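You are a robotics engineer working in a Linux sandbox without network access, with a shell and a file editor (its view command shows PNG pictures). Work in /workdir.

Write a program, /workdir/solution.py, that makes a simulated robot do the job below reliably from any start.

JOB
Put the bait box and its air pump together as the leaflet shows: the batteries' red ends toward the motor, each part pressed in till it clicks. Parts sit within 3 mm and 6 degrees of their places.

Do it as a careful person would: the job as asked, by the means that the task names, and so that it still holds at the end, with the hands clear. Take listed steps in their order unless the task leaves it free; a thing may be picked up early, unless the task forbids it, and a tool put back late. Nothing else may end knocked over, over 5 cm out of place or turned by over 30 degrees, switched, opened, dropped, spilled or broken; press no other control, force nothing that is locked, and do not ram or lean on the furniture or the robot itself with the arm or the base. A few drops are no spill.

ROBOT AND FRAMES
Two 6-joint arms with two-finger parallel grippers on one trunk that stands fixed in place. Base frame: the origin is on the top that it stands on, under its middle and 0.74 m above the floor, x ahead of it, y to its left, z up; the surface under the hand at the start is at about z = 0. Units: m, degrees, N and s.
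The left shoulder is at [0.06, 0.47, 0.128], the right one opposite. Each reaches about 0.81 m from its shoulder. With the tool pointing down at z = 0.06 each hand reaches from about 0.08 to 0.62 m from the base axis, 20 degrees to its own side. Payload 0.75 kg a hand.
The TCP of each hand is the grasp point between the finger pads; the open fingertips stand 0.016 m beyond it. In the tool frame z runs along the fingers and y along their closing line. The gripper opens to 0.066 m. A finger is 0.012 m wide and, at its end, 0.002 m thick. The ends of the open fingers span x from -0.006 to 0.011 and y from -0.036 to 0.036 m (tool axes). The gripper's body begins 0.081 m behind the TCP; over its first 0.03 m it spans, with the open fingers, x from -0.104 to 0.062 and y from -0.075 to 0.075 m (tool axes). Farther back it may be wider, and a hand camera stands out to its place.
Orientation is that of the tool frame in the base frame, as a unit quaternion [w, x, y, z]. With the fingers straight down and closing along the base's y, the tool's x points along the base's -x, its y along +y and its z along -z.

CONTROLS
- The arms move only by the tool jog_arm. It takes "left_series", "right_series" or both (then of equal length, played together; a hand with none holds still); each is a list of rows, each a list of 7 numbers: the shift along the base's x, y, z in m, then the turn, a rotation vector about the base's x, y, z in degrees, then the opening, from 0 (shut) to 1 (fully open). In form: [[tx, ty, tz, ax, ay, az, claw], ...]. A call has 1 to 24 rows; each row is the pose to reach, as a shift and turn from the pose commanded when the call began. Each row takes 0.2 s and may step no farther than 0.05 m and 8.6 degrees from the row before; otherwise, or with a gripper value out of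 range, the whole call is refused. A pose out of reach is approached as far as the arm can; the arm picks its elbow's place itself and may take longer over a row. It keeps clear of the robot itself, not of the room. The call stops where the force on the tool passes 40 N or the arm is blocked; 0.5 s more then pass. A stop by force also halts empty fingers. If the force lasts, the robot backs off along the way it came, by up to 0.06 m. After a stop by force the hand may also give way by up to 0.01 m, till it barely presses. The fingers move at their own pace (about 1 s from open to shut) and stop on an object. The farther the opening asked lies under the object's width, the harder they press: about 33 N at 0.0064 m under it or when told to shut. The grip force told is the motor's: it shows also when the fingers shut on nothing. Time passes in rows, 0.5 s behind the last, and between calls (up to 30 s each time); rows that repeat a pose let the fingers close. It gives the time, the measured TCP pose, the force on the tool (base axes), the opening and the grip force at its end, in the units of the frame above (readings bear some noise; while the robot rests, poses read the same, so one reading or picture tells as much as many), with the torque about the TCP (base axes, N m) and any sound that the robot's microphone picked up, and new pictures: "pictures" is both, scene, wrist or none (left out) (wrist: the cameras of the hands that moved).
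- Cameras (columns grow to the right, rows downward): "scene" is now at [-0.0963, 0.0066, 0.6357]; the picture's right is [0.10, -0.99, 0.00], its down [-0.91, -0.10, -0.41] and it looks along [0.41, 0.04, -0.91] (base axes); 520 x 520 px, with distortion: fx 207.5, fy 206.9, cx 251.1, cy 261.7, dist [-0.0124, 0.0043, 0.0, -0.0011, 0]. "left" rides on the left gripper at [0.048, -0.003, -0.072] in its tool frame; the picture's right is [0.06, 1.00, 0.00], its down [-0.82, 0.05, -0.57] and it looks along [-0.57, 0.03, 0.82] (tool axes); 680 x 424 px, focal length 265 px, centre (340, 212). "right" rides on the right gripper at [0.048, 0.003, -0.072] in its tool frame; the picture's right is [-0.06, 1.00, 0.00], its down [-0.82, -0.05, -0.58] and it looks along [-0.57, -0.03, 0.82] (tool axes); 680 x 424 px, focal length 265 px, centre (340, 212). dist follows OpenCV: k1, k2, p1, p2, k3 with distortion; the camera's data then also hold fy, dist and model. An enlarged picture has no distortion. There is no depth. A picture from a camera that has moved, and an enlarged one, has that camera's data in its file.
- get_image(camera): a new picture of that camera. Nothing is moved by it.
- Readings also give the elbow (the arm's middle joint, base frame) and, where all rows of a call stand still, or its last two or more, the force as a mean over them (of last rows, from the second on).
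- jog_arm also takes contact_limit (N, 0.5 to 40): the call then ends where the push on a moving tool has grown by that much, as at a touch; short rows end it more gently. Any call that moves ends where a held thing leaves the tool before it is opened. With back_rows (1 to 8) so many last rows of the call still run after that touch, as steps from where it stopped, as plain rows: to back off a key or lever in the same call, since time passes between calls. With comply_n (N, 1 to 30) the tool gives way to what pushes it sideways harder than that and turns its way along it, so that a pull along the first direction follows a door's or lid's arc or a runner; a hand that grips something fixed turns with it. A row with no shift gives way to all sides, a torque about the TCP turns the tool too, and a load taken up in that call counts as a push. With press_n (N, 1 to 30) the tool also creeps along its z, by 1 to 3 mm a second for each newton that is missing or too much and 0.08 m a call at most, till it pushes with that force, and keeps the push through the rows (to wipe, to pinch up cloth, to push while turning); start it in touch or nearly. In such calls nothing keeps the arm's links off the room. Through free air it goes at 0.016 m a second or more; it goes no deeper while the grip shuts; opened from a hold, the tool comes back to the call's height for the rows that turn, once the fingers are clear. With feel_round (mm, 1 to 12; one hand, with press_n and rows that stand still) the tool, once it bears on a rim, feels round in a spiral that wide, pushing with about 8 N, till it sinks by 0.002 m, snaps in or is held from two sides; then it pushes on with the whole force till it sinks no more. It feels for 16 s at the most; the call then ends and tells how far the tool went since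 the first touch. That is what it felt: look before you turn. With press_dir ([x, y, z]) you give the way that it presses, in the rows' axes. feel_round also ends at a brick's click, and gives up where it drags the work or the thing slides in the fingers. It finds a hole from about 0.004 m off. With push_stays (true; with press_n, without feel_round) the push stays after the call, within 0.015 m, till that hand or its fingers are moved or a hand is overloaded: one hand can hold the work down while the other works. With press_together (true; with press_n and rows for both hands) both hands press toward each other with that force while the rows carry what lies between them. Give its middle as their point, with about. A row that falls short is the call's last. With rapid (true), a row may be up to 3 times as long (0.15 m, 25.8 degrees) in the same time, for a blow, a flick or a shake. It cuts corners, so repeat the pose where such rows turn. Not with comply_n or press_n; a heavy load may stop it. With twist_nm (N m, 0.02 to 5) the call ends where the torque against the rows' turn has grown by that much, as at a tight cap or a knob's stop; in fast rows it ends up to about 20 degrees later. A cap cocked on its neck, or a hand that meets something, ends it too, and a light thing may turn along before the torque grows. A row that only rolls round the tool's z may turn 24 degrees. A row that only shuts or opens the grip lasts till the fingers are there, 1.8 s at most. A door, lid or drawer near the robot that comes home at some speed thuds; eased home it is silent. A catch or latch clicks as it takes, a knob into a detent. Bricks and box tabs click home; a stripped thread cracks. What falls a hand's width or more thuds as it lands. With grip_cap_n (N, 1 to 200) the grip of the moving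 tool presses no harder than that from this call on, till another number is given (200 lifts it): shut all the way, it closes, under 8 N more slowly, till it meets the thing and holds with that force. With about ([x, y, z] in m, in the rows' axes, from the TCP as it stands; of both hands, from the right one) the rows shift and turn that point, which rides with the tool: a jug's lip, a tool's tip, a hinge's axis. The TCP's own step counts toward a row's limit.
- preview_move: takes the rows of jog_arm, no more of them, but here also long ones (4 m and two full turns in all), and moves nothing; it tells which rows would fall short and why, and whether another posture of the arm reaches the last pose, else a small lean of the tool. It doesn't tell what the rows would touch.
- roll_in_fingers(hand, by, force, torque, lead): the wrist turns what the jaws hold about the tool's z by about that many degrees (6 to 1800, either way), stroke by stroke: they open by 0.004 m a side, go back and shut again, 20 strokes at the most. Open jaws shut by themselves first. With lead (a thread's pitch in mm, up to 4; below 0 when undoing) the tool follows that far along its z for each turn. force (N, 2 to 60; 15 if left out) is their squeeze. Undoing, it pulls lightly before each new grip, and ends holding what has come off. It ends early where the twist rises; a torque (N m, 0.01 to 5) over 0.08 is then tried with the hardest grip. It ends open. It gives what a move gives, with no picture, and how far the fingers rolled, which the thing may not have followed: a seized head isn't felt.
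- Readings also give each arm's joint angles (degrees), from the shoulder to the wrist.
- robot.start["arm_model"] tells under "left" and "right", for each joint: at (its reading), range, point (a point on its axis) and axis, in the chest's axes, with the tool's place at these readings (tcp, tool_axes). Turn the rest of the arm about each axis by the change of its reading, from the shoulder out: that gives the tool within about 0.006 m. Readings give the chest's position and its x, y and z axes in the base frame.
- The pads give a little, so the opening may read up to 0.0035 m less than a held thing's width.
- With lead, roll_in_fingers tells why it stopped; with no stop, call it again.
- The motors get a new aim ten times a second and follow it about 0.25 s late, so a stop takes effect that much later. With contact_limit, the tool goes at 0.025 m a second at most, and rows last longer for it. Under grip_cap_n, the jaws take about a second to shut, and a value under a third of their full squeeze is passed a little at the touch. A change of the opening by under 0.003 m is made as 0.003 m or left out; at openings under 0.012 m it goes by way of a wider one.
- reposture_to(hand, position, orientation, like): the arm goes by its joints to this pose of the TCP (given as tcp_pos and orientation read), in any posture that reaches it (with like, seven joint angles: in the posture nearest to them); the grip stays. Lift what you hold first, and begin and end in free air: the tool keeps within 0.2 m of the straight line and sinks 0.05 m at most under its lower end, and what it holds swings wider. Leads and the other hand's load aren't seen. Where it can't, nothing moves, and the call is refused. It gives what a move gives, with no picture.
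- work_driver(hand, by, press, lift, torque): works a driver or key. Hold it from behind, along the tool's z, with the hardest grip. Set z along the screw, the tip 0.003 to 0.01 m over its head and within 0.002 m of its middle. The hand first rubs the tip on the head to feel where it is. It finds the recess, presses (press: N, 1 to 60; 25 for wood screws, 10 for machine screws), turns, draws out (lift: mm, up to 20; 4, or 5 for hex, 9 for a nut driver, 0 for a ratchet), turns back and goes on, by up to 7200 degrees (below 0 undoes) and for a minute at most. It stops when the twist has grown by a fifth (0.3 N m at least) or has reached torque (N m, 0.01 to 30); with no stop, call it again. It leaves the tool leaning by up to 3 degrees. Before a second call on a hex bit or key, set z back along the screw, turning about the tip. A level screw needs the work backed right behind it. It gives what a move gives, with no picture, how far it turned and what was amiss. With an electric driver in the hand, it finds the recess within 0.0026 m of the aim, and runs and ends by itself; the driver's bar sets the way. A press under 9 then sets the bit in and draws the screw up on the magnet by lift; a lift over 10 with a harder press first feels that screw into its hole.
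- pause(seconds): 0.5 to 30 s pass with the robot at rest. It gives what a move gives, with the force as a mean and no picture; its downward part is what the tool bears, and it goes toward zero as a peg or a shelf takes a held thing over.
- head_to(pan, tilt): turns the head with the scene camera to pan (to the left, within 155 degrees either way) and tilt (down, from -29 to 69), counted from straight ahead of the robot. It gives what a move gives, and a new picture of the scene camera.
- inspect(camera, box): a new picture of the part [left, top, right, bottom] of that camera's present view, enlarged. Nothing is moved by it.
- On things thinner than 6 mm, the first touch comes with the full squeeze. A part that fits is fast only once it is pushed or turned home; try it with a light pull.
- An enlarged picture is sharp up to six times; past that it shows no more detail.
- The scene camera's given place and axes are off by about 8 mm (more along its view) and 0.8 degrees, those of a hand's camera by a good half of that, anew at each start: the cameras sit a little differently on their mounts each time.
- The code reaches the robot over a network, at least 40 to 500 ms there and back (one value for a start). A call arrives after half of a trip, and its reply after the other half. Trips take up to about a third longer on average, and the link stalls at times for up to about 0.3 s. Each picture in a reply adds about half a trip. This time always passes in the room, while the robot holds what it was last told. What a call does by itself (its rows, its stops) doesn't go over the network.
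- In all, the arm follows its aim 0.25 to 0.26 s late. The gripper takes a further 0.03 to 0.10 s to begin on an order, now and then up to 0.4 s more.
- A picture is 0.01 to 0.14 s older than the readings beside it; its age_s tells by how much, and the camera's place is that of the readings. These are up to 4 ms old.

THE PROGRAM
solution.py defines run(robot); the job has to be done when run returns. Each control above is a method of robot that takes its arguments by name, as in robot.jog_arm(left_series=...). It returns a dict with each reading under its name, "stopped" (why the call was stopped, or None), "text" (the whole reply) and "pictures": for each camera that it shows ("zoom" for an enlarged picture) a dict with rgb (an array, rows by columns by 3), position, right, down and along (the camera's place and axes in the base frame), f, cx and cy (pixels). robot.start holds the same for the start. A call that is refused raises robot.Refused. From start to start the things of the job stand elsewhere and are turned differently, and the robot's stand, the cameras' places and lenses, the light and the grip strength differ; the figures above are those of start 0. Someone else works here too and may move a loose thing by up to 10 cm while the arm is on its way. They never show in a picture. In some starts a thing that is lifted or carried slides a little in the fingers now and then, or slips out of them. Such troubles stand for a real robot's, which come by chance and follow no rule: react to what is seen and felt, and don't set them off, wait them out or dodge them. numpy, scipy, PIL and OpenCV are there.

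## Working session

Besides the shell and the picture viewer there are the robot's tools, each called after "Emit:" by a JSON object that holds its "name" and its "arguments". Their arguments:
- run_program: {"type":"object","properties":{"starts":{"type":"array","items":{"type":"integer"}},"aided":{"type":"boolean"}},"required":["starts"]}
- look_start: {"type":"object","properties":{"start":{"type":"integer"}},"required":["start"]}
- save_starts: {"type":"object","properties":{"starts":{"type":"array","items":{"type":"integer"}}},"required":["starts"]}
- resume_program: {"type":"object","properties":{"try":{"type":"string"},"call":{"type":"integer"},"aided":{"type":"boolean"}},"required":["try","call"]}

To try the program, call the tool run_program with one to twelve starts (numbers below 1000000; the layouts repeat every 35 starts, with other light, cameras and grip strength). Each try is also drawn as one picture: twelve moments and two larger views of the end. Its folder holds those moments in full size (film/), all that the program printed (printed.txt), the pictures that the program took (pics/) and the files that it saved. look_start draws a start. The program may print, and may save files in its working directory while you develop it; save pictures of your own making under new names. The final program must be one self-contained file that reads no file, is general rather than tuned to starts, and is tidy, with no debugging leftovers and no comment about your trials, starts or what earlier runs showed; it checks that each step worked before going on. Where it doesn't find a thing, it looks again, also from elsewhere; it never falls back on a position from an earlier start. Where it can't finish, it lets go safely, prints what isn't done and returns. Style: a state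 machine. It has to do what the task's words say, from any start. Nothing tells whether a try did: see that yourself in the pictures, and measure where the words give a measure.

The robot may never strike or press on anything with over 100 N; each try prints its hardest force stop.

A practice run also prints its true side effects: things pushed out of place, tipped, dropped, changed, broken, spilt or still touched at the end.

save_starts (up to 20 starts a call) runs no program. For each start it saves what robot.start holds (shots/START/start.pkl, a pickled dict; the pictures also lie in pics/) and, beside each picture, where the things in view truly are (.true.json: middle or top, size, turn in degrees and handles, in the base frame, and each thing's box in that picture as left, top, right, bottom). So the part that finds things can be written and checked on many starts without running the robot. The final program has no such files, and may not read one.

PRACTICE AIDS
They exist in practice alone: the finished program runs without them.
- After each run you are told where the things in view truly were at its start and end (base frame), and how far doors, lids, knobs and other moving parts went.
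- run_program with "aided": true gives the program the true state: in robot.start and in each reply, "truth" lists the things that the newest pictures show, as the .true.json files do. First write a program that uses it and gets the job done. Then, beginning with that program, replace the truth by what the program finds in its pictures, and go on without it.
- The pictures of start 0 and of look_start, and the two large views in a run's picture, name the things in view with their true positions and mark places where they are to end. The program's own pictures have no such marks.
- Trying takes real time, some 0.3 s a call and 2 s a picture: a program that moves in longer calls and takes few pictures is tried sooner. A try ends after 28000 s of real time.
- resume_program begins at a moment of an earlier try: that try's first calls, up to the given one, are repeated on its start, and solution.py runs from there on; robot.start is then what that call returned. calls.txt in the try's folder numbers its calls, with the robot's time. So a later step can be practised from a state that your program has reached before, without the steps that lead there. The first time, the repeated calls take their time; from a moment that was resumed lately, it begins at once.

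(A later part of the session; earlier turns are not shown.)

```bash
cd /workdir && cat src/i_cell.py ex/hook.py ex/lg.sh ex/sub.py
```

```text
# ---------------------------------------------------------------- the table as the robot knows it

POSES = {
    'leaflet': turned([pose()], range(-120, -59, 6)),
    'box': turned([pose()], range(0, 180, 15)),
    'lid': turned([pose()]),
    'pump': turned([*RESTS['pump'], pose(0.02 * Z, turn(-90 * DEG * X))]),
    'cover': turned([pose()], range(0, 180, 15)),
    'plug': [pose()],
    'battery': turned(RESTS['battery']),
    'pipe': turned([IN_STAND]),
}
ANYWHERE = spread((20 * MM, 20 * MM, 0.2 * MM), (0.15 * DEG, 0.15 * DEG, 5 * DEG))
LET_GO = spread((2 * MM, 2 * MM, 1.5 * MM), 2 * DEG)
JOSTLED = spread((1.5 * MM, 1.5 * MM, 0), (0, 0, 1 * DEG))
GRIPPED = spread(2 * MM, 2.5 * DEG)
SLIDING = spread((1.5 * MM, 0.3 * MM, 1.5 * MM), (0.7 * DEG, 4 * DEG, 0.7 * DEG))
ASTRAY = spread(5 * MM, 6 * DEG)
TILES = (((0.04, 0.64), (-0.24, 0.24)), ((0.04, 0.64), (0.12, 0.56)), ((0.04, 0.64), (-0.50, -0.08)))
STATIONS = (((0.26, 0.30, 0.27), -50), ((0.28, 0.17, 0.25), -100), ((0.36, 0.25, 0.26), -10))
LOOKOUTS = (((0.42, 0.10, 0.25), -90), ((0.16, 0.16, 0.25), -90), ((0.30, 0.0, 0.25), -30), ((0.45, 0.40, 0.22), -60))
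PARKED = ((0.30, 0.47, 0.28), 0)


class Cell:
    """The things on the table, the ways to see them, and the arms' ways between them."""

    def __init__(self, robot):
        self.rig = Rig(robot)
        names = 'box lid pump cover plug battery battery pipe stand leaflet'.split()
        self.things = [Thing(self.rig.belief, name) for name in names]
        self.box, self.lid, *_, self.pipe, self.stand, self.leaflet = self.things
        self.parts = self.things[:-2]
        for part in self.parts:
            part.pivot = HOLDS[part.name][0].frame[:3, 3] * (part is not self.box)
        self.stand.hang(self.pipe, inverse(IN_STAND), spread(0, 0))
        self.abroad = list(self.rig.arms)

    def named(self, name):
        return [thing for thing in self.things if thing.name == name]

    def bodies(self, *left_out):
        return [thing.body for thing in self.things if thing.root.found and thing not in left_out] + FIXTURES

    def marker(self, thing):
        """The part by which a thing is best known: a closed box shows mostly its lid."""
        return self.lid if thing is self.box and self.lid.seated else thing

    def missing(self):
        return [part for part in self.parts if part.root is part and not part.found]

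    def study(self, view):
        """Fit the known parts to a view; tells for each if it is there, or None if the view can't tell."""
        verdicts = dict.fromkeys(self.parts)
        for part in self.parts * 2:
            if part.root.found and verdicts[part] is None:
                verdicts[part] = self.rig.measure(part, part.body, view, self.bodies(part))
                part.doubted = part.doubted if verdicts[part] is None else not verdicts[part]
        return verdicts

    def refit(self, part, view):
        """Try to find a part that has slid or tilted from where it was believed to be; None if the view can't tell."""
        pivot, others = carry(part.frame, part.pivot), self.bodies(part)
        axis = next((arm.tool for arm in self.rig.arms if arm.load is part), part).frame[:3, 1]
        mount = pose(-pivot) @ part.frame
        starts = [pose(pivot, turn(angle * DEG * axis)) for angle in (0, 15, -15, 30, -30)]
        fits = [fit([part.body.at(start @ mount)], start, np.linalg.inv(ASTRAY), [view], others) for start in starts]
        best = max(fits, key=lambda result: result.share * result.length)
        if best.share < 0.7 or best.length < 0.06:
            return False
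        if axis @ np.linalg.inv(best.evidence + np.linalg.inv(ASTRAY))[3:, 3:] @ axis > (2.5 * DEG) ** 2:
            return None
        part.put(part.parent, best.frame @ mount, ASTRAY)
        part.doubted = not self.rig.measure(part, part.body, view, others, search=False)
        return not part.doubted

    def locate(self, thing, view, closer=True):
        """Look for a thing anywhere in a view, and more closely if the view cuts it off."""
        marker = self.marker(thing)
        riders = [other for other in self.things if other.root is thing and other is not marker]
        group = [other.body.at(inverse(marker.frame) @ other.frame) for other in (marker, *riders)]
        rests = POSES[thing.name] if marker is thing else turned([marker.seat])
        share = 0.35 if thing is self.leaflet else 0.7
        view.frame = view.camera.frame
        frame = Search(view, group, rests, self.bodies()).best(share)
        if frame is None:
            return
        shell = marker.body.at(frame).shell()
        if thing is not self.leaflet and view.shows(view.project(shell)[0]).mean() < 0.9:
            if closer and view.camera is self.rig.scene:
                self.locate(thing, self.rig.scene_view(shell, margin=20), closer=False)
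            return
        thing.hang(None, frame @ inverse(marker.frame) @ thing.frame, ANYWHERE + (thing is self.pipe) * LET_GO)
        thing.found, marker.doubted = True, False
        if thing is not self.leaflet:
            thing.found = bool(self.rig.measure(marker, marker.body, view, self.bodies(marker), search=False))

    def discover(self, view):
        for part in self.missing():
            self.locate(part, view)

    def scan(self):
        """Go over the whole table with the scene camera, for parts that have gone and for missing ones."""
        views = [self.rig.scene_view(np.array([(x, y, 0) for x in xs for y in ys]), margin=0) for xs, ys in TILES]
        if not self.leaflet.found:
            self.locate(self.leaflet, views[0])
        for view in views:
            self.study(view)
        for part in self.parts:
            part.found &= part.parent is not None or not self.marker(part).doubted
        for view in views:
            self.discover(view)

    def examine(self, view, part):
        """Study a view, and look harder for the one part that matters now."""
        verdicts = self.study(view)
        if verdicts[part] is False:
            verdicts[part] = self.refit(part, view)
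        elif verdicts[part] is None and any(arm.load is part for arm in self.rig.arms):
            verdicts[part] = self.refit(part, view) or None
        return verdicts

    def look(self, arm, part):
        return self.examine(self.rig.hand_view(arm), part)

    def look_from_above(self, part, *others):
        return self.examine(self.rig.scene_view(np.vstack([thing.body.shell() for thing in (part, *others)])), part)

    def travel(self, arm, goal, then=None):
        """Bring a hand to the goal, if the robot allows that and the pose that is to follow."""
        postures = route(arm, goal, self.bodies(arm.load))
        if then is not None and not arm.reaches([*postures, arm.posture_for(then)]):
            arm.shunned.append((then, np.inf))
            raise Trouble(f'the {arm.side} arm would fall short')
        if arm not in self.abroad:
            self.abroad.append(arm)
        arm.drive(postures)
        if arm.load:
            arm.load.loosen(SLIDING)

    def station(self, arm, position, yaw):
        """A pose given for the left arm, or its mirror image for the right one."""
        side = np.sign(arm.kinematics.shoulder[1])
        return pose(np.array(position) * (1, side, 1), pointing(side * yaw * DEG))

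    def make_way(self, working=None):
        """Park the arms that are not at work."""
        for arm in [arm for arm in self.abroad if arm is not working]:
            self.travel(arm, self.station(arm, *PARKED))
            self.abroad.remove(arm)

    def tour(self, arm, stations):
        """Views of the table from those stations that the hand can safely take."""
        self.make_way(arm)
        for goal in (self.station(arm, *station) for station in stations):
            if arm_clearance(arm, goal, hand_balls(OPEN), self.bodies()) > 0.02:
                self.travel(arm, goal)
                yield self.rig.hand_view(arm)

    def calibrate(self, arm):
        """Learn where the hand's camera sits from the fingertips, and the joints' errors from the parts."""
        for view in self.tour(arm, STATIONS):
            if not np.any(arm.camera.colour_cast):
                view.balance()
            mask, view.masked = view.masked, 0 * view.masked
            self.rig.measure(arm.tool, Body('fingers', arm.fingers(), arm.tool.frame), view, [], share=0.8)
            view.masked = mask
            self.study(view)
            self.discover(view)


# ===== development hooks
import pickle, time, builtins, traceback
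np.set_printoptions(precision=2, suppress=True, linewidth=220)
U = np.r_[[MM] * 3, [DEG] * 3]
NAMES = {'bait box': 'box', 'bait box lid': 'lid', 'air pump': 'pump', 'battery': 'battery', 'battery cover': 'cover', 'air pipe': 'pipe', 'hatch plug': 'plug'}
DEV = dict(n=0, calls=0, truth=None, notes=[])
def log(*a):
    with open('log.txt', 'a') as f: builtins.print(*a, file=f)
def print(*a):
    log(*a); builtins.print(*a)
def rest(name, t):
    c = np.array(t['centre']); R = turn(t['yaw'] * DEG * Z)
    if name == 'pump': R = R @ turn(90 * DEG * X); return pose(c - R @ [0, 0, 0.0275], R)
    if name == 'battery': return pose(c, R)
    if name == 'pipe': R = R @ turn(-3 * DEG * X); return pose(c - R @ [0, 0.0325, 0.07], R)
    return pose(c * [1, 1, 0], R)
def overlay(view, bodies, others=()):
    im = view.rgb.copy()
    for b in bodies:
        e = visible_edges(view, [b], [o for o in [*bodies, *others] if o is not b])
        if len(e.points) == 0: continue
        pix, out, sc = e.projected(); off, s = e.candidates(5)
        ok = ((np.abs(off) < 2.2 * np.hypot(.5, .2 * MM * sc)[:, None]) & (s > .15)).any(1)
        for p, k in zip(pix, ok): cv2.circle(im, tuple(np.rint(p * 8).astype(int)), 8, (0, 255, 255) if k else (255, 0, 255), -1, cv2.LINE_AA, 3)
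    return im
_fit = fit
def fit(bodies, frame, prior, *a, **k):
    r = _fit(bodies, frame, prior, *a, **k); d = difference(r.frame, frame)
    DEV['fit'] = '%.2f/%d d%.1f,%.1f x%d' % (r.share, r.length / MM, norm(d[:3]) / MM, norm(d[3:]) / DEG, d @ prior @ d); return r
_measure = Rig.measure
def measure(self, link, body, *a, **k):
    r = _measure(self, link, body, *a, **k)
    if k.get('again') is False: DEV['notes'].append('AGAIN')
    elif r is not None: DEV['notes'].append('%s%s %s' % ('' if r else 'NO-', body.name[:4], DEV['fit']))
    return r
Rig.measure = measure
def dump(self, view):
    DEV['n'] += 1; view.frame = view.camera.frame
    cam = next((a.side for a in self.rig.arms if a.camera is view.camera), 'scene')
    log('  look %d %s:' % (DEV['n'], cam), '; '.join(DEV['notes'])); DEV['notes'] = []
    shown = [t for t in self.things if t.root.found]
    cv2.imwrite('o%03d.jpg' % DEV['n'], overlay(view, [t.body for t in shown], FIXTURES)[..., ::-1], [1, 88])
    pickle.dump(dict(rgb=cv2.imencode('.png', view.rgb)[1], focal=view.focal, centre=view.centre, frame=view.frame, masked=cv2.imencode('.png', view.masked)[1], cam=cam, things=[(t.name, t.frame) for t in shown],
                     tools={a.side: (a.tool.frame, a.read('grip_width')) for a in self.rig.arms}, robot=[(b.name, b.frame) for b in view.robot], truth=DEV['truth']), open('o%03d.pkl' % DEV['n'], 'wb'))
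_study = Cell.study
def study(self, view, *a, **k):
    fits = _study(self, view, *a, **k); dump(self, view); return fits
Cell.study = study
_call = Rig.call
def call(self, control, **arguments):
    reply = _call(self, control, **arguments); DEV['calls'] += 1
    if reply.get('truth'): DEV['truth'] = reply['truth']
    extra = {k: v for k, v in reply.items() if k not in self.robot.start and k not in ('truth',) and 'allow a turn' not in k and 'mean force' not in k}
    opts = {k: v for k, v in arguments.items() if not k.endswith('_series') and k not in ('camera', 'box')}
    if control == 'jog_arm' and (extra or reply['stopped'] or opts):
        side = 'left' if 'left_series' in arguments else 'right'
        log('  call %d t%.0f' % (DEV['calls'], reply['clock']), {k: np.round(v, 2).tolist() for k, v in opts.items()}, 'stopped:', reply['stopped'], extra, 'F', reply[side + '_force'], 'w', reply[side + '_grip_width'])
    return reply
Rig.call = call
_settle = Arm.settle
def settle(self, goal, *a, **k):
    n = DEV['calls']; e0 = difference(self.tool.frame, goal) / U; r = _settle(self, goal, *a, **k)
    log('  settle', DEV['calls'] - n, e0.round(1), '->', (difference(self.tool.frame, goal) / U).round(1)); return r
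Arm.settle = settle
_drive = Arm.drive
def drive(self, postures, push=None):
    r = _drive(self, postures, push)
    if DEV.get('sink') is not None: log('    push', None if push is None else round(push, 1), (difference(self.tool.frame, DEV['sink']) / U).round(1), self.read('force'), self.read('grip_width'))
    return r
Arm.drive = drive
_sink = Arm.sink
def sink(self, goal, *a, **k):
    DEV['sink'] = goal
    try: return _sink(self, goal, *a, **k)
    finally: DEV['sink'] = None
Arm.sink = sink
def show_truth():
    log('  TRUTH', '; '.join('%s %s y%d t%d' % (t['name'], np.round(np.array(t['centre']) / MM).astype(int), t['yaw'], t['tilt']) for t in DEV['truth'] or [] if t['name'] in NAMES))

def fmt(f): return '%s/%s' % (np.round(f[:3, 3] / MM).astype(int), np.round(turn_vector(f[:3, :3]) / DEG).astype(int))
_locate = Cell.locate
def locate(self, thing, view, *a, **k):
    t0 = time.time(); r = _locate(self, thing, view, *a, **k)
    log('  locate', thing.name, thing.found and fmt(thing.frame), '%.1fs' % (time.time() - t0)); 
    if thing.found or thing.name in DEV.setdefault('once', set()): dump(self, view)
    if thing.found: DEV.setdefault('once', set()).add(thing.name)
    return r
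Cell.locate = locate
_refit = Cell.refit
def refit(self, part, view):
    f = part.frame; r = _refit(self, part, view); log('  refit', part.name, r, (difference(part.frame, f) / U).round(1)); dump(self, view); DEV['story'].append('refit' + '-+'[bool(r)]); return r
Cell.refit = refit
DEV['story'] = []
_watch = Job.watch
def watch(self, *a, **k):
    r = _watch(self, *a, **k); s, t = misfit(self.part, self.target)
    log('  misfit', (s / MM).round(1), (t / DEG).round(1), 'in hand', (difference(inverse(self.part.place), self.hold.frame) / U).round(1), 'w', self.arm.read('grip_width')); return r
Job.watch = watch
def wrap(name):
    method = getattr(Job, name)
    def wrapped(self):
        what = self.part.name if self.part else ''
        log('==', name.upper(), what, self.arm.side if self.arm else '', 'call', DEV['calls'], 't %.0f' % self.rig.readings['clock'], 'dodge', self.dodge / MM if name == 'insert' else '')
        if name == 'take':
            log('  hold', HOLDS[what].index(self.hold), 'from', fmt(self.part.frame), 'to', fmt(self.goal), 'seat' if self.part.seat is not None else 'table')
            DEV['story'].append('| %s(%s%d)' % (what, self.arm.side[0], HOLDS[what].index(self.hold)))
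        elif name not in ('choose', 'carry', 'check', 'survey'): DEV['story'].append(name)
        try: state = method(self)
        except Trouble as e:
            log('  TROUBLE', e); DEV['story'].append('!%s!' % str(e)[:70]); raise
        if name == 'check':
            s, t = misfit(self.part, self.target); log('  checked', self.part.seated, self.rig.clicks > self.clicks, (s / MM).round(1), (t / DEG).round(1))
        if name in ('check', 'set_down', 'search', 'survey'): show_truth()
        return state
    setattr(Job, name, wrapped)
for _state in State:
    if _state is not State.DONE: wrap(_state.name.lower())
def run(robot):
    job = Job(robot)
    try: job.run()
    except Exception: print(traceback.format_exc()[-1500:])
    print(' '.join(DEV['story']), 'calls', DEV['calls'])
#!/bin/bash
# usage: lg.sh run_dir 'pattern' nth lines [looks]
L=runs/$1/log.txt; n=$(grep -n "$2" $L | sed -n "${3}p" | cut -d: -f1)
tail -n +$n $L | { if [ -z "$5" ]; then grep -v "^  look"; else cat; fi; } | cut -c1-${W:-170} | awk '/^    push/{if($2!="None")p=$0; c++; next} {if(c){print p " (" c ")"; c=0} print}' | head -$4
def sub(path, *pairs):
    path='/workdir/'+path; s=open(path).read()
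    for a,b in pairs:
        if a not in s: print('!!! NOT FOUND in',path,':',a[:90]); continue
        s=s.replace(a,b)
    open(path,'w').write(s)
def cut(path, first, last, new):
    path='/workdir/'+path; s=open(path).read(); a=s.index(first); b=s.index(last,a) if last else len(s)
    open(path,'w').write(s[:a]+new+s[b:])
```

```bash
cd /workdir && cat src/j_job.py
```

```text
# ---------------------------------------------------------------- the job as a state machine

State = Enum('State', 'SURVEY CHOOSE SEARCH TAKE CARRY SET_DOWN INSERT CHECK PRESS RECOVER FINISH DONE')

# The narrow passages on a part's way in: the height over its seat to aim from, and the height that shows it is through.
PASSAGES = {'lid': [(11, 2)], 'pump': [(8, 1)], 'battery': [(24, 14)], 'cover': [(38, 28), (24, 14)],
            'pipe': [(75, 58), (16, 5)], 'plug': [(12, 3)]}
# How far over its seat a part may stand when only the click is wanting.
PROUD = {'lid': 4, 'pump': 3, 'battery': 9, 'cover': 4, 'pipe': 6, 'plug': 4}
DODGES = np.array([(0, 0, 0), (1.6, 0, 0), (-1.6, 0, 0), (0, 1.6, 0), (0, -1.6, 0),
                   (2.2, 2.2, 0), (-2.2, -2.2, 0), (2.2, -2.2, 0), (-2.2, 2.2, 0)]) * MM
GENTLE, FIRM, HARD = 6, 26, 34
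# How often a state may be tried for one part before the job is given up.
PATIENCE = {State.SEARCH: 8, State.CHOOSE: 30, State.TAKE: 16, State.INSERT: 24, State.PRESS: 8}


def misfit(part, frame):
    """How a part stands to a frame, in that frame's axes: the shift of its pivot, and its turn."""
    relative = inverse(frame) @ part.frame
    rotation = turn_vector(relative[:3, :3]) * {'battery': 1 - X, 'plug': 1 - Z}.get(part.name, 1)
    return carry(relative, part.pivot) - part.pivot, rotation


class Job:
    """Each state is a method that does one piece of the work, checks it and names the next state."""

    def __init__(self, robot):
        self.cell = Cell(robot)
        self.rig = self.cell.rig
        self.visits, self.trouble = Counter(), None
        self.part = self.arm = self.hold = self.goal = self.lid_seat = None
        self.box_moves, self.presses, self.mishaps, self.clicks, self.dodge = 0, 0, 0, 0, DODGES[0]

    def run(self):
        state = State.SURVEY
        while state is not State.DONE and self.mishaps < 12:
            self.visits[state] += 1
            if state in PATIENCE and any(self.visits[tried] > limit for tried, limit in PATIENCE.items()):
                state = State.FINISH
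            try:
                state = getattr(self, state.name.lower())()
            except (Trouble, np.linalg.LinAlgError) as trouble:
                self.trouble, self.mishaps, state = trouble, self.mishaps + 1, State.RECOVER
        left = [part.name for name in SEATS for part in self.cell.named(name) if not part.seated]
        print(f'Not clicked in: {", ".join(left)}. Last trouble: {self.trouble}.' if left else 'All parts are clicked in.')

    @property
    def parent(self):
        return self.cell.named(SEATS[self.part.name][0])[0]

    @property
    def target(self):
        """Where the part in work is to go: its seat as that now stands, or a place on the table."""
        return self.goal if self.part.seat is None else self.parent.frame @ self.part.seat

    def over_target(self, rise):
        """The tool's pose that holds the part so high over its target."""
        return shifted(self.target, self.target[:3, :3] @ self.dodge + rise * Z) @ inverse(self.part.place)

    def lose(self, part):
        part.put(None, part.frame, ANYWHERE)
        part.found, part.seated = False, False

    def watch(self, above=True):
        """Measure the held part and what is to take it, by the hand's camera and from above."""
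        views = [self.cell.look(self.arm, self.part)]
        if above or not views[0][self.part]:
            views.append(self.cell.look_from_above(self.part, *[self.cell.box] * (self.part.seat is not None)))
        if not any(verdicts[self.part] for verdicts in views):
            raise Trouble(f'the {self.part.name} is not seen in the hand')
        seen = [verdicts[part] for verdicts in views for part in (self.parent, self.cell.marker(self.cell.box))
                ] if self.part.seat is not None else []
        if False in seen and True not in seen:
            self.cell.box.found = False
            raise Trouble('the box has gone')

    def let_go(self, parent):
        arm, part = self.arm, self.part
        part.put(parent, part.frame, LET_GO)
        arm.load = None
        arm.grip(self.hold.width + 0.012)
        arm.move(arm.tool.frame @ STAND_OFF)
        arm.grip(OPEN)

    def survey(self):
        """Find everything, and learn the errors of the arms and the cameras."""
        self.cell.make_way()
        self.rig.turn_head(0, 58)
        self.cell.locate(self.cell.leaflet, self.rig.overview)
        self.cell.scan()
        for arm in self.rig.arms:
            self.cell.calibrate(arm)
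        return State.SEARCH if self.cell.missing() else State.CHOOSE

    def search(self):
        """Look for what is missing: from where the hand is, from above with the arms away, then from elsewhere."""
        cell = self.cell
        for arm in cell.abroad:
            cell.discover(self.rig.hand_view(arm))
        if cell.missing():
            cell.make_way()
            cell.scan()
        for arm in self.rig.arms:
            for view in cell.tour(arm, STATIONS + LOOKOUTS) if cell.missing() and not arm.load else ():
                cell.study(view)
                cell.discover(view)
                if not cell.missing():
                    break
        if cell.missing():
            self.trouble = f'the {cell.missing()[0].name} is not found'
        return State.CARRY if self.arm and self.arm.load else State.CHOOSE

    def choose(self):
        """Pick the next part in the leaflet's order, and the arm, the hold and the goal for it."""
        cell, box = self.cell, self.cell.box
        name = next((name for name in SEATS if not all(part.seated for part in cell.named(name))), None)
        if name is None:
            return State.FINISH
        for thing in cell.parts:
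            marker = cell.marker(thing)
            if not thing.parent and thing.found and marker.doubted and cell.look_from_above(thing)[marker] is False:
                thing.found = False
                return State.SEARCH
        parts = [part for part in cell.named(name) if not part.seated and part.root.found]
        if not parts or not box.found:
            return State.SEARCH
        if name == 'lid':
            loose = [part.body for kind in SEATS for part in cell.named(kind) if part.found]
            transfer, self.lid_seat = best_site(self.rig.arms, box.frame, loose, cell.bodies(*cell.parts), self.box_moves < 2)
            if transfer.arm and not cell.lid.parent:
                self.box_moves += 1
                return self.begin(box, transfer, None)
        parent, slots = cell.named(SEATS[name][0])[0], SEATS[name][1]
        taken = [part.seat[:3, 3] for part in cell.named(name) if part.seated]
        seats = [self.lid_seat] if name == 'lid' else [seat for slot in slots for seat in slot
                                                       if all(norm(seat[:3, 3] - other) > MM for other in taken)]
        goals = [parent.frame @ seat for seat in seats]
        options = {part: next_transfer(self.rig.arms, name, part.frame, goals, cell.bodies(part))
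                   for part in [part for part in parts if part.parent] or parts}
        part = min(options, key=lambda part: options[part].cost)
        if not options[part].arm:
            self.trouble = f'no hand can bring the {name} to its place'
            return State.FINISH
        return self.begin(part, options[part], next((seat for seat, goal in zip(seats, goals) if goal is options[part].goal), None))

    def begin(self, part, transfer, seat):
        self.part, self.arm, self.hold, self.goal = part, transfer.arm, transfer.hold, transfer.goal
        part.seat, self.dodge, self.presses, self.mishaps = seat, DODGES[0], 0, 0
        return State.TAKE

    def take(self):
        """Close in on the part under the hand camera's eye, grip it and lift it."""
        cell, arm, part, hold = self.cell, self.arm, self.part, self.hold
        planned = part.frame

        def grasp(back=0.0):
            return part.frame @ hold.frame @ pose(-back * Z)

        def still_there():
            verdict = cell.look(arm, part)[part]
            if verdict is False:
                self.lose(part)
            shift, rotation = misfit(part, planned)
            return part.root.found and norm(shift) < 0.02 and norm(rotation) < 15 * DEG

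        cell.make_way(arm)
        cell.travel(arm, grasp(0.07), then=grasp())
        if not still_there():
            return State.CHOOSE
        arm.grip(hold.opening)
        arm.move(grasp(0.034))
        if not still_there():
            raise Trouble(f'the {part.name} has moved')
        arm.settle(grasp(0.02), sideways=1.5 * MM, angle=1 * DEG)
        arm.settle(grasp(), sideways=1 * MM, upright=1.5 * MM, angle=1 * DEG)
        arm.grip(0)
        if abs(arm.read('grip_width') - hold.width) > 0.005:
            arm.shunned.append((grasp(), 2))
            part.doubted = True
            raise Trouble(f'the fingers missed the {part.name}')
        if cell.stand.parent is part:
            cell.stand.put(None, cell.stand.frame, spread(0, 0))
            cell.stand.found = True
        part.put(arm.tool, part.frame, GRIPPED)
        arm.load = part
        upward = part.frame[:3, 2] if part is cell.pipe else Z
        arm.move(shifted(arm.tool.frame, LIFT_OUT.get(part.name, LIFT) * upward), pace=0.01)
        part.loosen(SLIDING)
        if not cell.look(arm, part)[part]:
            cell.look_from_above(part)
        return State.CARRY

    def carry(self):
        """Bring the part over its target; if the hold it really has won't do there, over a free place instead."""
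        cell, arm, part = self.cell, self.arm, self.part
        if part.seat is not None and not cell.box.found:
            return State.SEARCH
        held = [Hold(inverse(part.place), self.hold.width, self.hold.opening)]
        lift, bodies = LIFT_IN.get(part.name, LIFT), cell.bodies(part)
        if self.mishaps > 1 or np.isinf(effort([arm], held, [self.target], lift, bodies).min()):
            self.aim_at_table()
        cell.make_way(arm)
        cell.travel(arm, self.over_target(lift + 0.015), then=self.over_target(0))
        return State.SET_DOWN if part.seat is None else State.INSERT

    def aim_at_table(self):
        """Make the nearest place where the hand can lay the part down its target."""
        cell, arm, part = self.cell, self.arm, self.part
        held = [Hold(inverse(part.place), self.hold.width, self.hold.opening)]
        if part is cell.pipe:
            places, tolls = np.array([cell.stand.frame @ IN_STAND]), np.zeros(1)
        else:
            places, tolls = free_places(part.name, cell.bodies(part), *RELAY_GRID)
        costs = effort([arm], held, places).ravel() + tolls + 5 * norm(places[:, :3, 3] - part.frame[:3, 3])
        nearest = np.argsort(costs)[:40]
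        costs = costs[nearest] + effort([arm], held, places[nearest], LIFT, cell.bodies(part)).ravel()
        if np.isinf(costs.min()):
            raise Trouble(f'there is no place to lay the {part.name} down')
        part.seat, self.goal, self.dodge = None, places[nearest[costs.argmin()]], DODGES[0]

    def set_down(self):
        """Lower the part till the table bears it; by feel alone if it can't be seen in the hand."""
        cell, arm, part = self.cell, self.arm, self.part
        seen = self.mishaps < 3 and (cell.look(arm, part)[part] or cell.look_from_above(part)[part])
        if seen:
            arm.settle(self.over_target(0.05 if part is cell.pipe else 0.008), sideways=1.5 * MM, angle=1 * DEG)
        if self.mishaps < 7:
            arm.sink(self.over_target(0), GENTLE, beyond=(6 if seen else 25) * MM)
        self.let_go(None)
        if not (cell.look(arm, part)[part] or cell.look_from_above(part)[part]):
            self.lose(part)
        return State.CHOOSE

    def insert(self):
        """Feed the part gently through each narrow passage, then push it home."""
        arm, part, self.clicks = self.arm, self.part, self.rig.clicks
        self.watch()
        for above, through in np.array(PASSAGES[part.name]) * MM:
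            arm.settle(self.over_target(above + 0.008), sideways=1 * MM)
            self.watch()
            arm.settle(self.over_target(above), sideways=0.5 * MM)
            if self.feed(through, GENTLE, 0):
                return self.leave()
            shift, rotation = misfit(part, self.target)
            if shift[2] > through + 2.5 * MM or norm(rotation[:2]) > 4.5 * DEG:
                return self.draw_back(rotation)
        if self.feed(0, FIRM, 6 * MM) or self.in_mouth():
            return self.leave()
        return self.draw_back(misfit(part, self.target)[1])

    def feed(self, rise, force, beyond):
        clicked = self.arm.sink(self.over_target(rise), force, beyond)
        self.cell.box.loosen(JOSTLED)
        self.part.loosen(SLIDING)
        self.watch(above=False)
        return clicked

    def in_mouth(self):
        shift, rotation = misfit(self.part, self.target)
        return norm(shift[:2]) < 3 * MM and shift[2] < PROUD[self.part.name] * MM and norm(rotation) < 5 * DEG

    def leave(self):
        self.let_go(self.parent)
        return State.CHECK

    def draw_back(self, rotation):
        """Lift a part that has caught on an edge, and aim a little aside: its tilt tells where the edge is."""
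        lean = np.cross(rotation, Z) * (-1 if self.part.name == 'cover' else 1)
        if norm(lean) > 2.5 * DEG and norm(self.dodge) < 2.5 * MM:
            self.dodge = self.dodge + unit(lean) * MM
        else:
            self.dodge = DODGES[self.visits[State.INSERT] % len(DODGES)]
        rise = PASSAGES[self.part.name][-1][0] * MM + 0.012 - misfit(self.part, self.target)[0][2]
        self.arm.move(shifted(self.arm.tool.frame, max(rise, 0.012) * Z), pace=0.005)
        self.trouble = f'the {self.part.name} caught on an edge'
        return State.INSERT

    def check(self):
        """Judge the part that was let go: it has to have clicked, and to be seen in its place."""
        cell, part = self.cell, self.part
        seen = [cell.look(self.arm, part)[part], cell.look_from_above(part, cell.box)[part]]
        if False in seen and True not in seen:
            self.lose(part)
            return State.CHOOSE
        shift, rotation = misfit(part, self.target)
        if self.rig.clicks > self.clicks and norm(shift) < 3 * MM and norm(rotation) < 6 * DEG:
            part.seated, self.visits = True, Counter()
            return State.CHOOSE
        self.trouble = f'the {part.name} did not click in'
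        return State.PRESS if self.in_mouth() and self.presses < 2 else State.CHOOSE

    def press(self):
        """Push the part home with the fingertips, which bear more than a grip does."""
        cell, part, choices = self.cell, self.part, PRESSES[self.part.name]
        self.presses += 1
        costs = effort(self.rig.arms, choices, [part.frame], LIFT, cell.bodies(part))
        push = cheapest(self.rig.arms, choices, costs + [[[arm is not self.arm]] for arm in self.rig.arms], [part.frame])
        if not push.arm:
            return State.CHOOSE
        arm = self.arm = push.arm

        def spot(rise):
            return shifted(part.frame @ push.hold.frame, rise * Z)

        cell.make_way(arm)
        cell.travel(arm, spot(0.05), then=spot(0))
        if cell.look(arm, part)[part] is False:
            return State.CHECK
        arm.grip(push.hold.opening)
        arm.settle(spot(0.02), sideways=1.5 * MM)
        arm.settle(spot(0.006), sideways=1 * MM)
        arm.sink(spot(0), HARD, beyond=0.01)
        arm.move(spot(0.06))
        arm.grip(OPEN)
        cell.box.loosen(JOSTLED)
        part.loosen(LET_GO)
        return State.CHECK

    def recover(self):
        """Get the hand clear after a mishap, and find out what it still holds."""
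        arm = self.arm
        if arm is None:
            return State.SURVEY
        if arm.load and abs(arm.read('grip_width') - self.hold.width) > 0.008:
            self.lose(arm.load)
            arm.load = None
        if arm.load and self.mishaps > 4:
            self.part.seat, self.goal, self.dodge = None, shifted(self.part.frame, -self.part.frame[2, 3] * Z), DODGES[0]
            return State.SET_DOWN
        if not arm.load and arm.read('gripper_force') > 5:
            arm.grip(arm.read('grip_width') + 0.012)
        if arm.tool.frame[2, 3] < 0.2:
            arm.move(shifted(arm.tool.frame, LIFT * Z) if arm.load else arm.tool.frame @ STAND_OFF)
        if arm.load:
            return State.CARRY
        arm.grip(OPEN)
        return State.SEARCH if self.cell.missing() else State.CHOOSE

    def finish(self):
        """Lay down whatever is still held, and take the hands away."""
        if self.arm and self.arm.load:
            self.aim_at_table()
            return State.CARRY
        self.cell.make_way()
        return State.DONE


def run(robot):
    Job(robot).run()
```

View /workdir/start0/pics/000_scene.png

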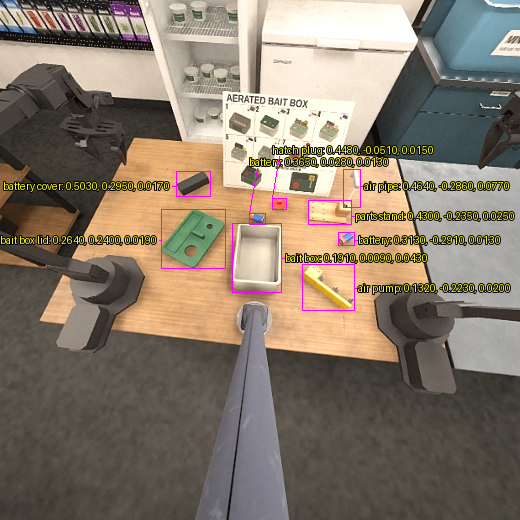

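```bash
cd /workdir && cat ex/stall.py; for p in cover lid pipe battery pump plug; do echo "#### $p"; python3 ex/stall.py $p 'runs/017*' 700; done | cut -c1-720
```

```text
# for each feed: misfit right after, by part
import re,sys,glob
name=sys.argv[1]
for f in sorted(glob.glob(sys.argv[2]+'/log.txt')):
    cur=None; prev=''; out=[]
    for l in open(f):
        if l.startswith('=='): cur=l.split()[2] if len(l.split())>2 else None; out.append('|') if cur==name and 'INSERT' in l else 0
        if l.startswith('    push'): prev='p'; p=l.split()[1]; push=p if p!='None' else push if 'push' in dir() else 0
        if 'snap' in l and cur==name: out.append('SNAP')
        if l.startswith('  misfit'):
            if prev=='p' and cur==name:
                v=list(map(float,re.findall(r'-?\d+\.?\d*',l))); out.append('(%.1f %.1f %.0f;%.0f %.0f)'%tuple(v[:5]))
            prev=''
    if out: print(f.split('/')[1],' '.join(out)[:int(sys.argv[3]) if len(sys.argv)>3 else 900])
#### cover
017_start10 | (-2.9 0.2 20;-0 1) (-1.5 -0.3 13;-0 -4) SNAP (0.9 0.2 -1;-0 -0)
017_start11 | (0.0 0.8 26;-0 0) (-0.5 1.0 13;0 -0) SNAP (0.7 0.1 -1;0 -0)
017_start12 | (-1.9 -0.4 28;-0 0) (0.1 -0.5 11;-0 -0) SNAP (-0.2 0.1 -1;0 -0)
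017_start13 | (-1.0 -0.7 27;0 -0) (-1.7 -0.1 26;0 -7) | (1.1 -0.3 27;0 -0) (1.0 -0.3 13;-0 0) SNAP (0.9 -0.9 -1;0 -0)
017_start14 | (1.4 -1.4 24;-0 -0) (0.7 -0.9 9;-0 -0) SNAP (-0.4 -0.1 -1;-0 0)
017_start5 | (2.3 6.3 68;-0 3) (-0.1 -2.0 23;-1 0) (0.0 -0.8 11;-0 -0) SNAP (0.2 -0.1 -0;0 0)
017_start6 | (-1.3 -0.5 23;0 -0) (0.6 -0.1 11;0 2) (-0.1 -0.1 0;-0 -0) SNAP
017_start8 | (-0.4 -0.5 27;-0 -0) (-0.8 1.2 11;0 -1) SNAP (-0.1 0.3 -1;-0 -0)
017_start9 | (0.7 -1.9 28;-0 -0) (0.1 -1.1 19;0 -0) | (3.3 -1.2 30;-0 -4) (1.3 -0.4 19;-0 -0) | (-2.2 -0.7 27;-0 0) (-2.9 -1.0 17;0 -3) | (-0.3 -0.4 27;-0 -0) (-2.0 -1.3 19;0 -0) | (0.8 -1.1 24;0 -0) (0.2 -1.1 18;0 -2) | (0.8 1.2 27;0 -6) | (-2.0 -3.1 27;-0 -0) (-2.2 -3.3 20;-0 -0) | (1.2 -3.2 28;-0 -5) | (-2.7 3.5 26;1 0) (-2.6 2.3 20;0 0) | (1.7 -1.0 26;-0 -0) (0.1 -0.6 12;0 0) SNAP (0.1 0.1 -0;-0 -0)
#### lid
017_start1 | (-0.6 1.5 13;0 0) | (2.4 0.3 8;-0 0) | (-1.5 -0.2 1;0 0) SNAP (-1.1 -0.7 -1;0 -0)
017_start10 | (-0.7 -0.9 1;0 0) SNAP (-0.8 -1.0 -0;0 -0)
017_start11 | (-0.2 -0.4 1;0 0) SNAP (-0.4 -0.6 -0;0 0)
017_start12 | | (0.7 0.4 2;0 0) SNAP (0.7 0.8 1;0 0)
017_start13 | (0.9 -1.1 1;-0 -0) SNAP (0.7 -1.0 -0;0 -0)
017_start14 | (-0.1 -0.0 1;0 0) SNAP (-0.4 -0.0 -1;0 -0)
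017_start3 | (-2.6 1.5 55;-6 0) (-0.2 0.4 -0;-0 0) SNAP (0.2 0.4 -2;-0 0)
017_start5 | (0.3 0.4 1;0 0) SNAP (1.1 -1.1 -0;0 0)
017_start6 | (0.5 -0.3 1;0 -0) SNAP (0.6 -0.6 -0;0 -0)
017_start7 | (-0.8 -0.9 2;0 0) SNAP (-0.1 -0.8 1;0 -0)
017_start8 | (0.3 0.0 1;-0 -0) SNAP (-0.2 0.6 0;-0 -0)
017_start9 | (1.8 -2.2 2;-0 -0) SNAP (0.7 -1.3 -1;0 -0)
#### pipe
017_start10 | (1.2 0.8 57;0 -1) (-0.2 0.3 2;0 -1) SNAP (0.3 -0.0 0;0 -0)
017_start11 | (0.2 1.3 58;-0 -0) (1.0 3.1 1;-1 -0) SNAP (0.3 -0.5 -1;-1 -0)
017_start13 | (0.4 -0.1 54;1 0) (0.0 -0.4 2;1 0) (0.3 0.1 1;0 1) | (-1.1 -3.1 56;1 -0) (-0.1 0.2 3;1 0) SNAP (0.2 -0.2 -0;0 0)
017_start14 | (0.3 -0.7 57;-1 0) (0.2 -0.4 2;-1 -0) SNAP (0.3 -1.6 -1;-1 -0)
017_start5 | (-0.6 -0.7 56;1 -0) (-0.2 -0.3 4;1 -0)
017_start6 | (-2.7 -2.6 103;4 -1) (-0.3 -0.8 55;-1 0) (0.4 -0.4 4;0 0) SNAP (-0.3 -0.1 -1;-0 -0)
017_start8 | (-1.5 -0.3 56;-0 0) (0.2 -0.1 4;-0 -0) SNAP (0.2 -0.2 -1;-0 -0)
017_start9 | (0.2 0.5 57;1 -0) (0.3 0.1 2;-0 0) SNAP (-0.2 -0.4 -1;0 0)
#### battery
017_start1 | (0.2 6.7 60;0 1) (-0.1 -0.1 17;0 0) | (0.5 -0.6 18;0 -1) | (-0.9 -1.1 17;-0 0) | (-0.0 -1.7 17;-0 -0) | (-0.3 -0.4 17;0 0) | (0.6 2.1 17;0 -1) | (-2.2 -3.1 19;-0 0) | (0.8 -3.4 18;0 -0) | (-1.1 0.8 18;-0 -0) | (0.6 0.8 17;0 -1) | (0.6 1.9 17;0 -1) | (-1.0 -0.3 17;0 0) | (0.7 2.0 18;0 -0) | (0.6 -1.4 19;0 -0) | (-0.0 2.0 18;-0 -0) | (-1.0 -3.1 18;0 -0) | (3.0 -3.8 19;-0 -1) | (-0.9 1.4 17;-0 0) | (-0.2 -0.4 18;0 0) | | (-4.9 0.4 46;-0 0) (2.5 -0.4 19;0 -1) | (0.4 -0.1 15;-0 -0) (0.2 0.1 15;-0 -0) | (-0.7 -2.1 15;-0 -0) (-0.3 -2.4 15;-0 0) | (0.5 1.5 15;0 -0) (0.3 0.4 15;-0 -1)
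017_start10 | (-0.4 2.8 57;0 -1) (0.6 -0.8 10;-0 -0) SNAP (-0.3 0.1 -0;0 0) | (-0.3 0.3 18;0 -0) | (-0.5 -2.1 11;-0 -4) SNAP (-0.0 0.0 -0;-0 -1)
017_start11 | (0.6 -0.1 12;-0 -0) SNAP (0.2 0.2 -0;0 0) | (1.6 -2.5 72;-0 3) (0.2 0.0 13;-0 -1) SNAP (0.4 0.2 -0;0 0)
017_start12 | (-1.1 -4.5 68;-0 2) (0.7 -0.2 12;-0 -0) SNAP (0.1 0.2 -1;-0 -0) | (-2.0 -2.9 54;0 0) (-0.3 0.5 12;0 0) SNAP (-0.2 0.1 -0;0 -0)
017_start13 | (0.2 0.0 9;0 1) SNAP (-0.0 0.1 -0;0 0) | (-0.2 0.4 14;0 0) SNAP (0.1 0.2 -0;0 -0)
017_start14 | (-1.0 0.8 12;-0 1) SNAP (-0.1 -0.1 -0;0 1) | (3.5 -2.4 72;-0 2) (0.1 -0.5 13;-0 -0) SNAP (0.4 0.2 -1;0 -0)
017_start3 | (-2.9 -3.5 64;0 -3) (-0.8 0.2 17;-0 0) | (0.8 0.5 17;-0 -0) | (-0.7 -1.7 17;-0 0) | (-0.6 1.8 16;-0 1) (-0.6 2.1 16;-0 1) | (-0.4 -1.5 17;-0 -0) | (1.1 2.7 17;-0 0) | (-0.9 -2.0 15;-0 0) (-0.6 -1.3 14;0 1) | (2.7 -2.1 20;-0 0) | (-1.0 2.5 15;-0 0) (-0.8 3.6 14;0 0) | (-0.4 -0.6 15;-0 0) (0.0 0.1 15;-0 0) | (0.2 0.9 15;-0 0) (-0.3 0.9 14;-0 0) | (-1.0 1.0 15;-0 -0) (-0.8 1.3 15;-0 0) | (0.9 2.0 14;-0 -0) (0.8 2.4 14;-0 -0) | (-0.4 -1.6 15;-0 0) (-0.6 -2.0 15;-0 0) | (2.6 2.2 19;-0 0) | (-1.0 -1.3 14;0 0) (0.1 -0.9 14;0 0) | (3.2 -3.1 19;-0 0) | (-1.0 2.9 16;-0 -0) (-0.8 3.3 14;-0 0) | (-0.5 0.5 14;-0 1) (0.2 1.0 14;0 1) | (0.8 0.6 14;-0 -0) (0.7 0.8 14;-0 0) | (-0.6 0.4 14;-0 -0) (-0.7 -0.3
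017_start5 | (-0.5 -3.8 54;0 -1) (1.1 0.7 12;0 -1) SNAP (0.2 0.2 -0;-0 -0) | (-2.1 -1.6 54;0 -0) (-0.3 -0.3 11;-0 0) SNAP (0.1 0.1 -0;0 -0)
017_start6 | (3.3 3.2 71;-0 -2) (0.1 0.5 13;0 0) SNAP (-0.0 -0.2 -0;-0 1) | (-0.0 -1.4 16;-0 0) SNAP (-0.2 0.0 1;-0 -2)
017_start7 | (-0.5 -0.3 18;-0 -0) | (0.8 -0.1 17;0 -0) | (-1.0 -0.7 18;-0 -0) | (-1.0 2.2 18;0 0) | (-0.5 -3.0 18;-0 0) | (2.0 1.0 19;-0 -0) | (-1.2 -3.1 19;0 -0) | (1.0 -2.2 19;0 -0) | (-0.9 1.1 18;-0 0) | (0.8 -0.0 18;0 -0) | (0.8 0.3 19;0 -0) | (-0.8 0.4 20;0 -0) | (-0.2 1.2 19;0 0) | (0.1 -1.3 19;0 -0) | (0.9 2.4 19;0 -0) | (-1.3 -2.7 19;0 -0) | (0.8 -2.6 18;0 -0) | (-2.6 2.0 21;0 -0) | (0.8 -0.0 18;0 -0) | (0.7 0.8 18;0 0) | (-0.8 -0.1 19;0 -0) | (-0.5 0.9 19;0 0) | (0.8 -1.9 18;0 -0) | (1.0 1.2 19;-0 0)
017_start8 | (1.9 5.8 70;-0 1) (-1.2 -0.1 12;-0 0) SNAP (-0.7 -0.1 0;-0 0) | (-0.0 -2.8 12;-0 -0) SNAP (-0.8 -0.1 -1;-0 2)
017_start9 | (-3.0 -1.6 53;0 1) (0.4 0.6 11;0 -0) SNAP (0.4 -0.0 -1;-0 -1) | (0.3 0.8 12;0 -0) SNAP (0.1 0.2 -0;0 -0)
#### pump
017_start1 | (0.5 -0.2 1;-0 0) (1.0 0.4 1;-0 1) SNAP
017_start10 | (-4.3 1.9 53;1 -2) (0.3 0.2 1;-0 0) (0.3 0.3 1;0 1) SNAP
017_start11 | (0.2 -4.3 77;2 1) (0.4 0.2 1;0 0) SNAP (0.6 0.7 0;-0 0)
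017_start12 | (0.2 -0.7 51;2 -3) (-0.5 -0.3 1;-0 0) (-0.2 -0.2 1;-0 1) SNAP
017_start13 | (-0.1 2.2 62;1 -1) (0.1 0.2 2;0 0) SNAP (0.4 0.6 0;0 0)
017_start14 | (-0.7 -1.6 73;1 1) (0.5 -0.3 1;-0 0) SNAP (0.4 0.0 -0;-0 0)
017_start3 | (2.5 -0.2 5;-0 -1) | (0.6 0.6 1;0 0) (0.6 0.3 1;0 1) SNAP
017_start5 | (0.3 0.2 2;-0 0) (0.6 0.8 1;-0 1) SNAP
017_start6 | (-3.2 -0.1 60;-1 -2) (-0.4 0.3 1;0 0) (0.4 -0.3 0;0 1) SNAP
017_start7 | (-1.6 0.8 52;-0 -2) (-0.7 0.3 3;0 -0) SNAP (-0.9 0.1 1;0 0)
017_start8 | (3.2 -3.4 74;2 1) (0.2 0.4 2;0 -0) (-0.4 1.6 1;-1 0) SNAP
017_start9 | (0.0 3.5 52;-1 -1) (-0.3 0.5 1;0 1) (-0.0 0.1 0;0 1) SNAP
#### plug
017_start10 | (-1.2 0.9 2;-0 1) SNAP (-0.7 0.5 0;-0 1)
017_start11 | (-0.7 0.4 2;-0 0) SNAP (-0.1 0.4 1;-0 0)
017_start13 | (0.5 0.1 3;-0 -0) SNAP (0.7 -0.1 1;-0 1)
017_start14 | (0.1 0.9 3;0 1) SNAP (0.5 1.0 1;0 1)
017_start6 | (-0.0 -0.6 2;-0 -0) SNAP (0.0 -0.4 1;0 0)
017_start8 | (-0.2 0.3 3;0 -0) SNAP (-0.3 -0.2 1;0 -1)
017_start9 | (-0.2 -0.3 3;-0 -0) SNAP (0.4 -0.1 1;0 1)
```

```bash
cd /workdir && for f in runs/01[3-7]*/log.txt; do awk -v f=$f '/^==/{s=$0} /TROUBLE/{print f, "|", substr(s,1,40), "|", substr($0,1,150)}' $f; done | sed 's#runs/##; s#/log.txt##' | cut -c1-210 | head -60; echo; grep -c "== TAKE" runs/017*/log.txt | awk -F: '{s+=$2} END {print s, "takes"}'
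```

```text
016_start1 | == TAKE box left call 21 t 42 dodge  |   TROUBLE the box is not seen in the hand
016_start1 | == SET_DOWN box left call 41 t 63 dodge  |   TROUBLE the left hand met something
016_start1 | == SET_DOWN box left call 49 t 70 dodge  |   TROUBLE the left hand met something
016_start1 | == CARRY box left call 51 t 74 dodge  |   TROUBLE the box is not seen in the hand
016_start1 | == CARRY box left call 56 t 78 dodge  |   TROUBLE the box is not seen in the hand
016_start1 | == CARRY box left call 61 t 81 dodge  |   TROUBLE the box is not seen in the hand
016_start1 | == CARRY box left call 66 t 84 dodge  |   TROUBLE the box is not seen in the hand
016_start1 | == CARRY box left call 71 t 88 dodge  |   TROUBLE the box is not seen in the hand
016_start1 | == CARRY box left call 76 t 91 dodge  |   TROUBLE the box is not seen in the hand
016_start1 | == CARRY box left call 81 t 94 dodge  |   TROUBLE the box is not seen in the hand
016_start1 | == CARRY box left call 86 t 98 dodge  |   TROUBLE the box is not seen in the hand
016_start1 | == CARRY box left call 91 t 101 dodge  |   TROUBLE the box is not seen in the hand
016_start1 | == CARRY box left call 96 t 105 dodge  |   TROUBLE the box is not seen in the hand
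016_start1 | == SET_DOWN box left call 101 t 110 dodg |   TROUBLE the left arm stopped in row 4 (left hand): the force on the tool passed its limit at 49 N (the readings are from after the stop); the comman
016_start1 | == SET_DOWN box left call 101 t 110 dodg |   TROUBLE the left arm stopped in row 4 (left hand): the force on the tool passed its limit at 49 N (the readings are from after the stop); the comman
016_start2 | == TAKE battery right call 161 t 200 dod |   TROUBLE the right arm would fall short
016_start4 | == TAKE lid left call 50 t 87 dodge  |   TROUBLE the left arm stopped in row 5 (left hand): the held thing left the tool; the commanded pose is now the measured one
016_start4 | == TAKE battery right call 323 t 458 dod |   TROUBLE the right arm stopped in row 5 (right hand): the held thing left the tool; the commanded pose is now the measured one
017_start1 | == CARRY battery right call 221 t 296 do |   TROUBLE the right arm stopped in row 1 (right hand): the held thing left the tool; the commanded pose is now the measured one
017_start1 | == INSERT battery right call 727 t 730 d |   TROUBLE the box has gone
017_start12 | == INSERT lid left call 47 t 114 dodge [ |   TROUBLE the box has gone
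017_start12 | == TAKE pump right call 101 t 167 dodge  |   TROUBLE the right arm stopped in row 5 (right hand): the held thing left the tool; the commanded pose is now the measured one
017_start5 | == INSERT pipe right call 422 t 504 dodg |   TROUBLE the box has gone
017_start5 | == SEARCH pipe right call 472 t 546 dodg |   TROUBLE the right arm stopped in row 6 (right hand): the held thing left the tool; the commanded pose is now the measured one
017_start5 | == SEARCH pipe right call 476 t 551 dodg |   TROUBLE the right arm fell short
017_start5 | == SEARCH pipe right call 504 t 613 dodg |   TROUBLE the left arm fell short
017_start5 | == SEARCH pipe right call 517 t 636 dodg |   TROUBLE the left arm fell short
017_start5 | == SEARCH pipe right call 530 t 658 dodg |   TROUBLE the left arm fell short
017_start5 | == SEARCH pipe right call 543 t 680 dodg |   TROUBLE the left arm fell short
017_start5 | == SEARCH pipe right call 556 t 702 dodg |   TROUBLE the left arm fell short
017_start5 | == SEARCH pipe right call 569 t 725 dodg |   TROUBLE the right arm fell short
017_start9 | == TAKE pump right call 107 t 180 dodge  |   TROUBLE the right arm stopped in row 5 (right hand): the held thing left the tool; the commanded pose is now the measured one
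017_start9 | == TAKE battery right call 283 t 438 dod |   TROUBLE the right arm stopped in row 5 (right hand): the held thing left the tool; the commanded pose is now the measured one

93 takes
```

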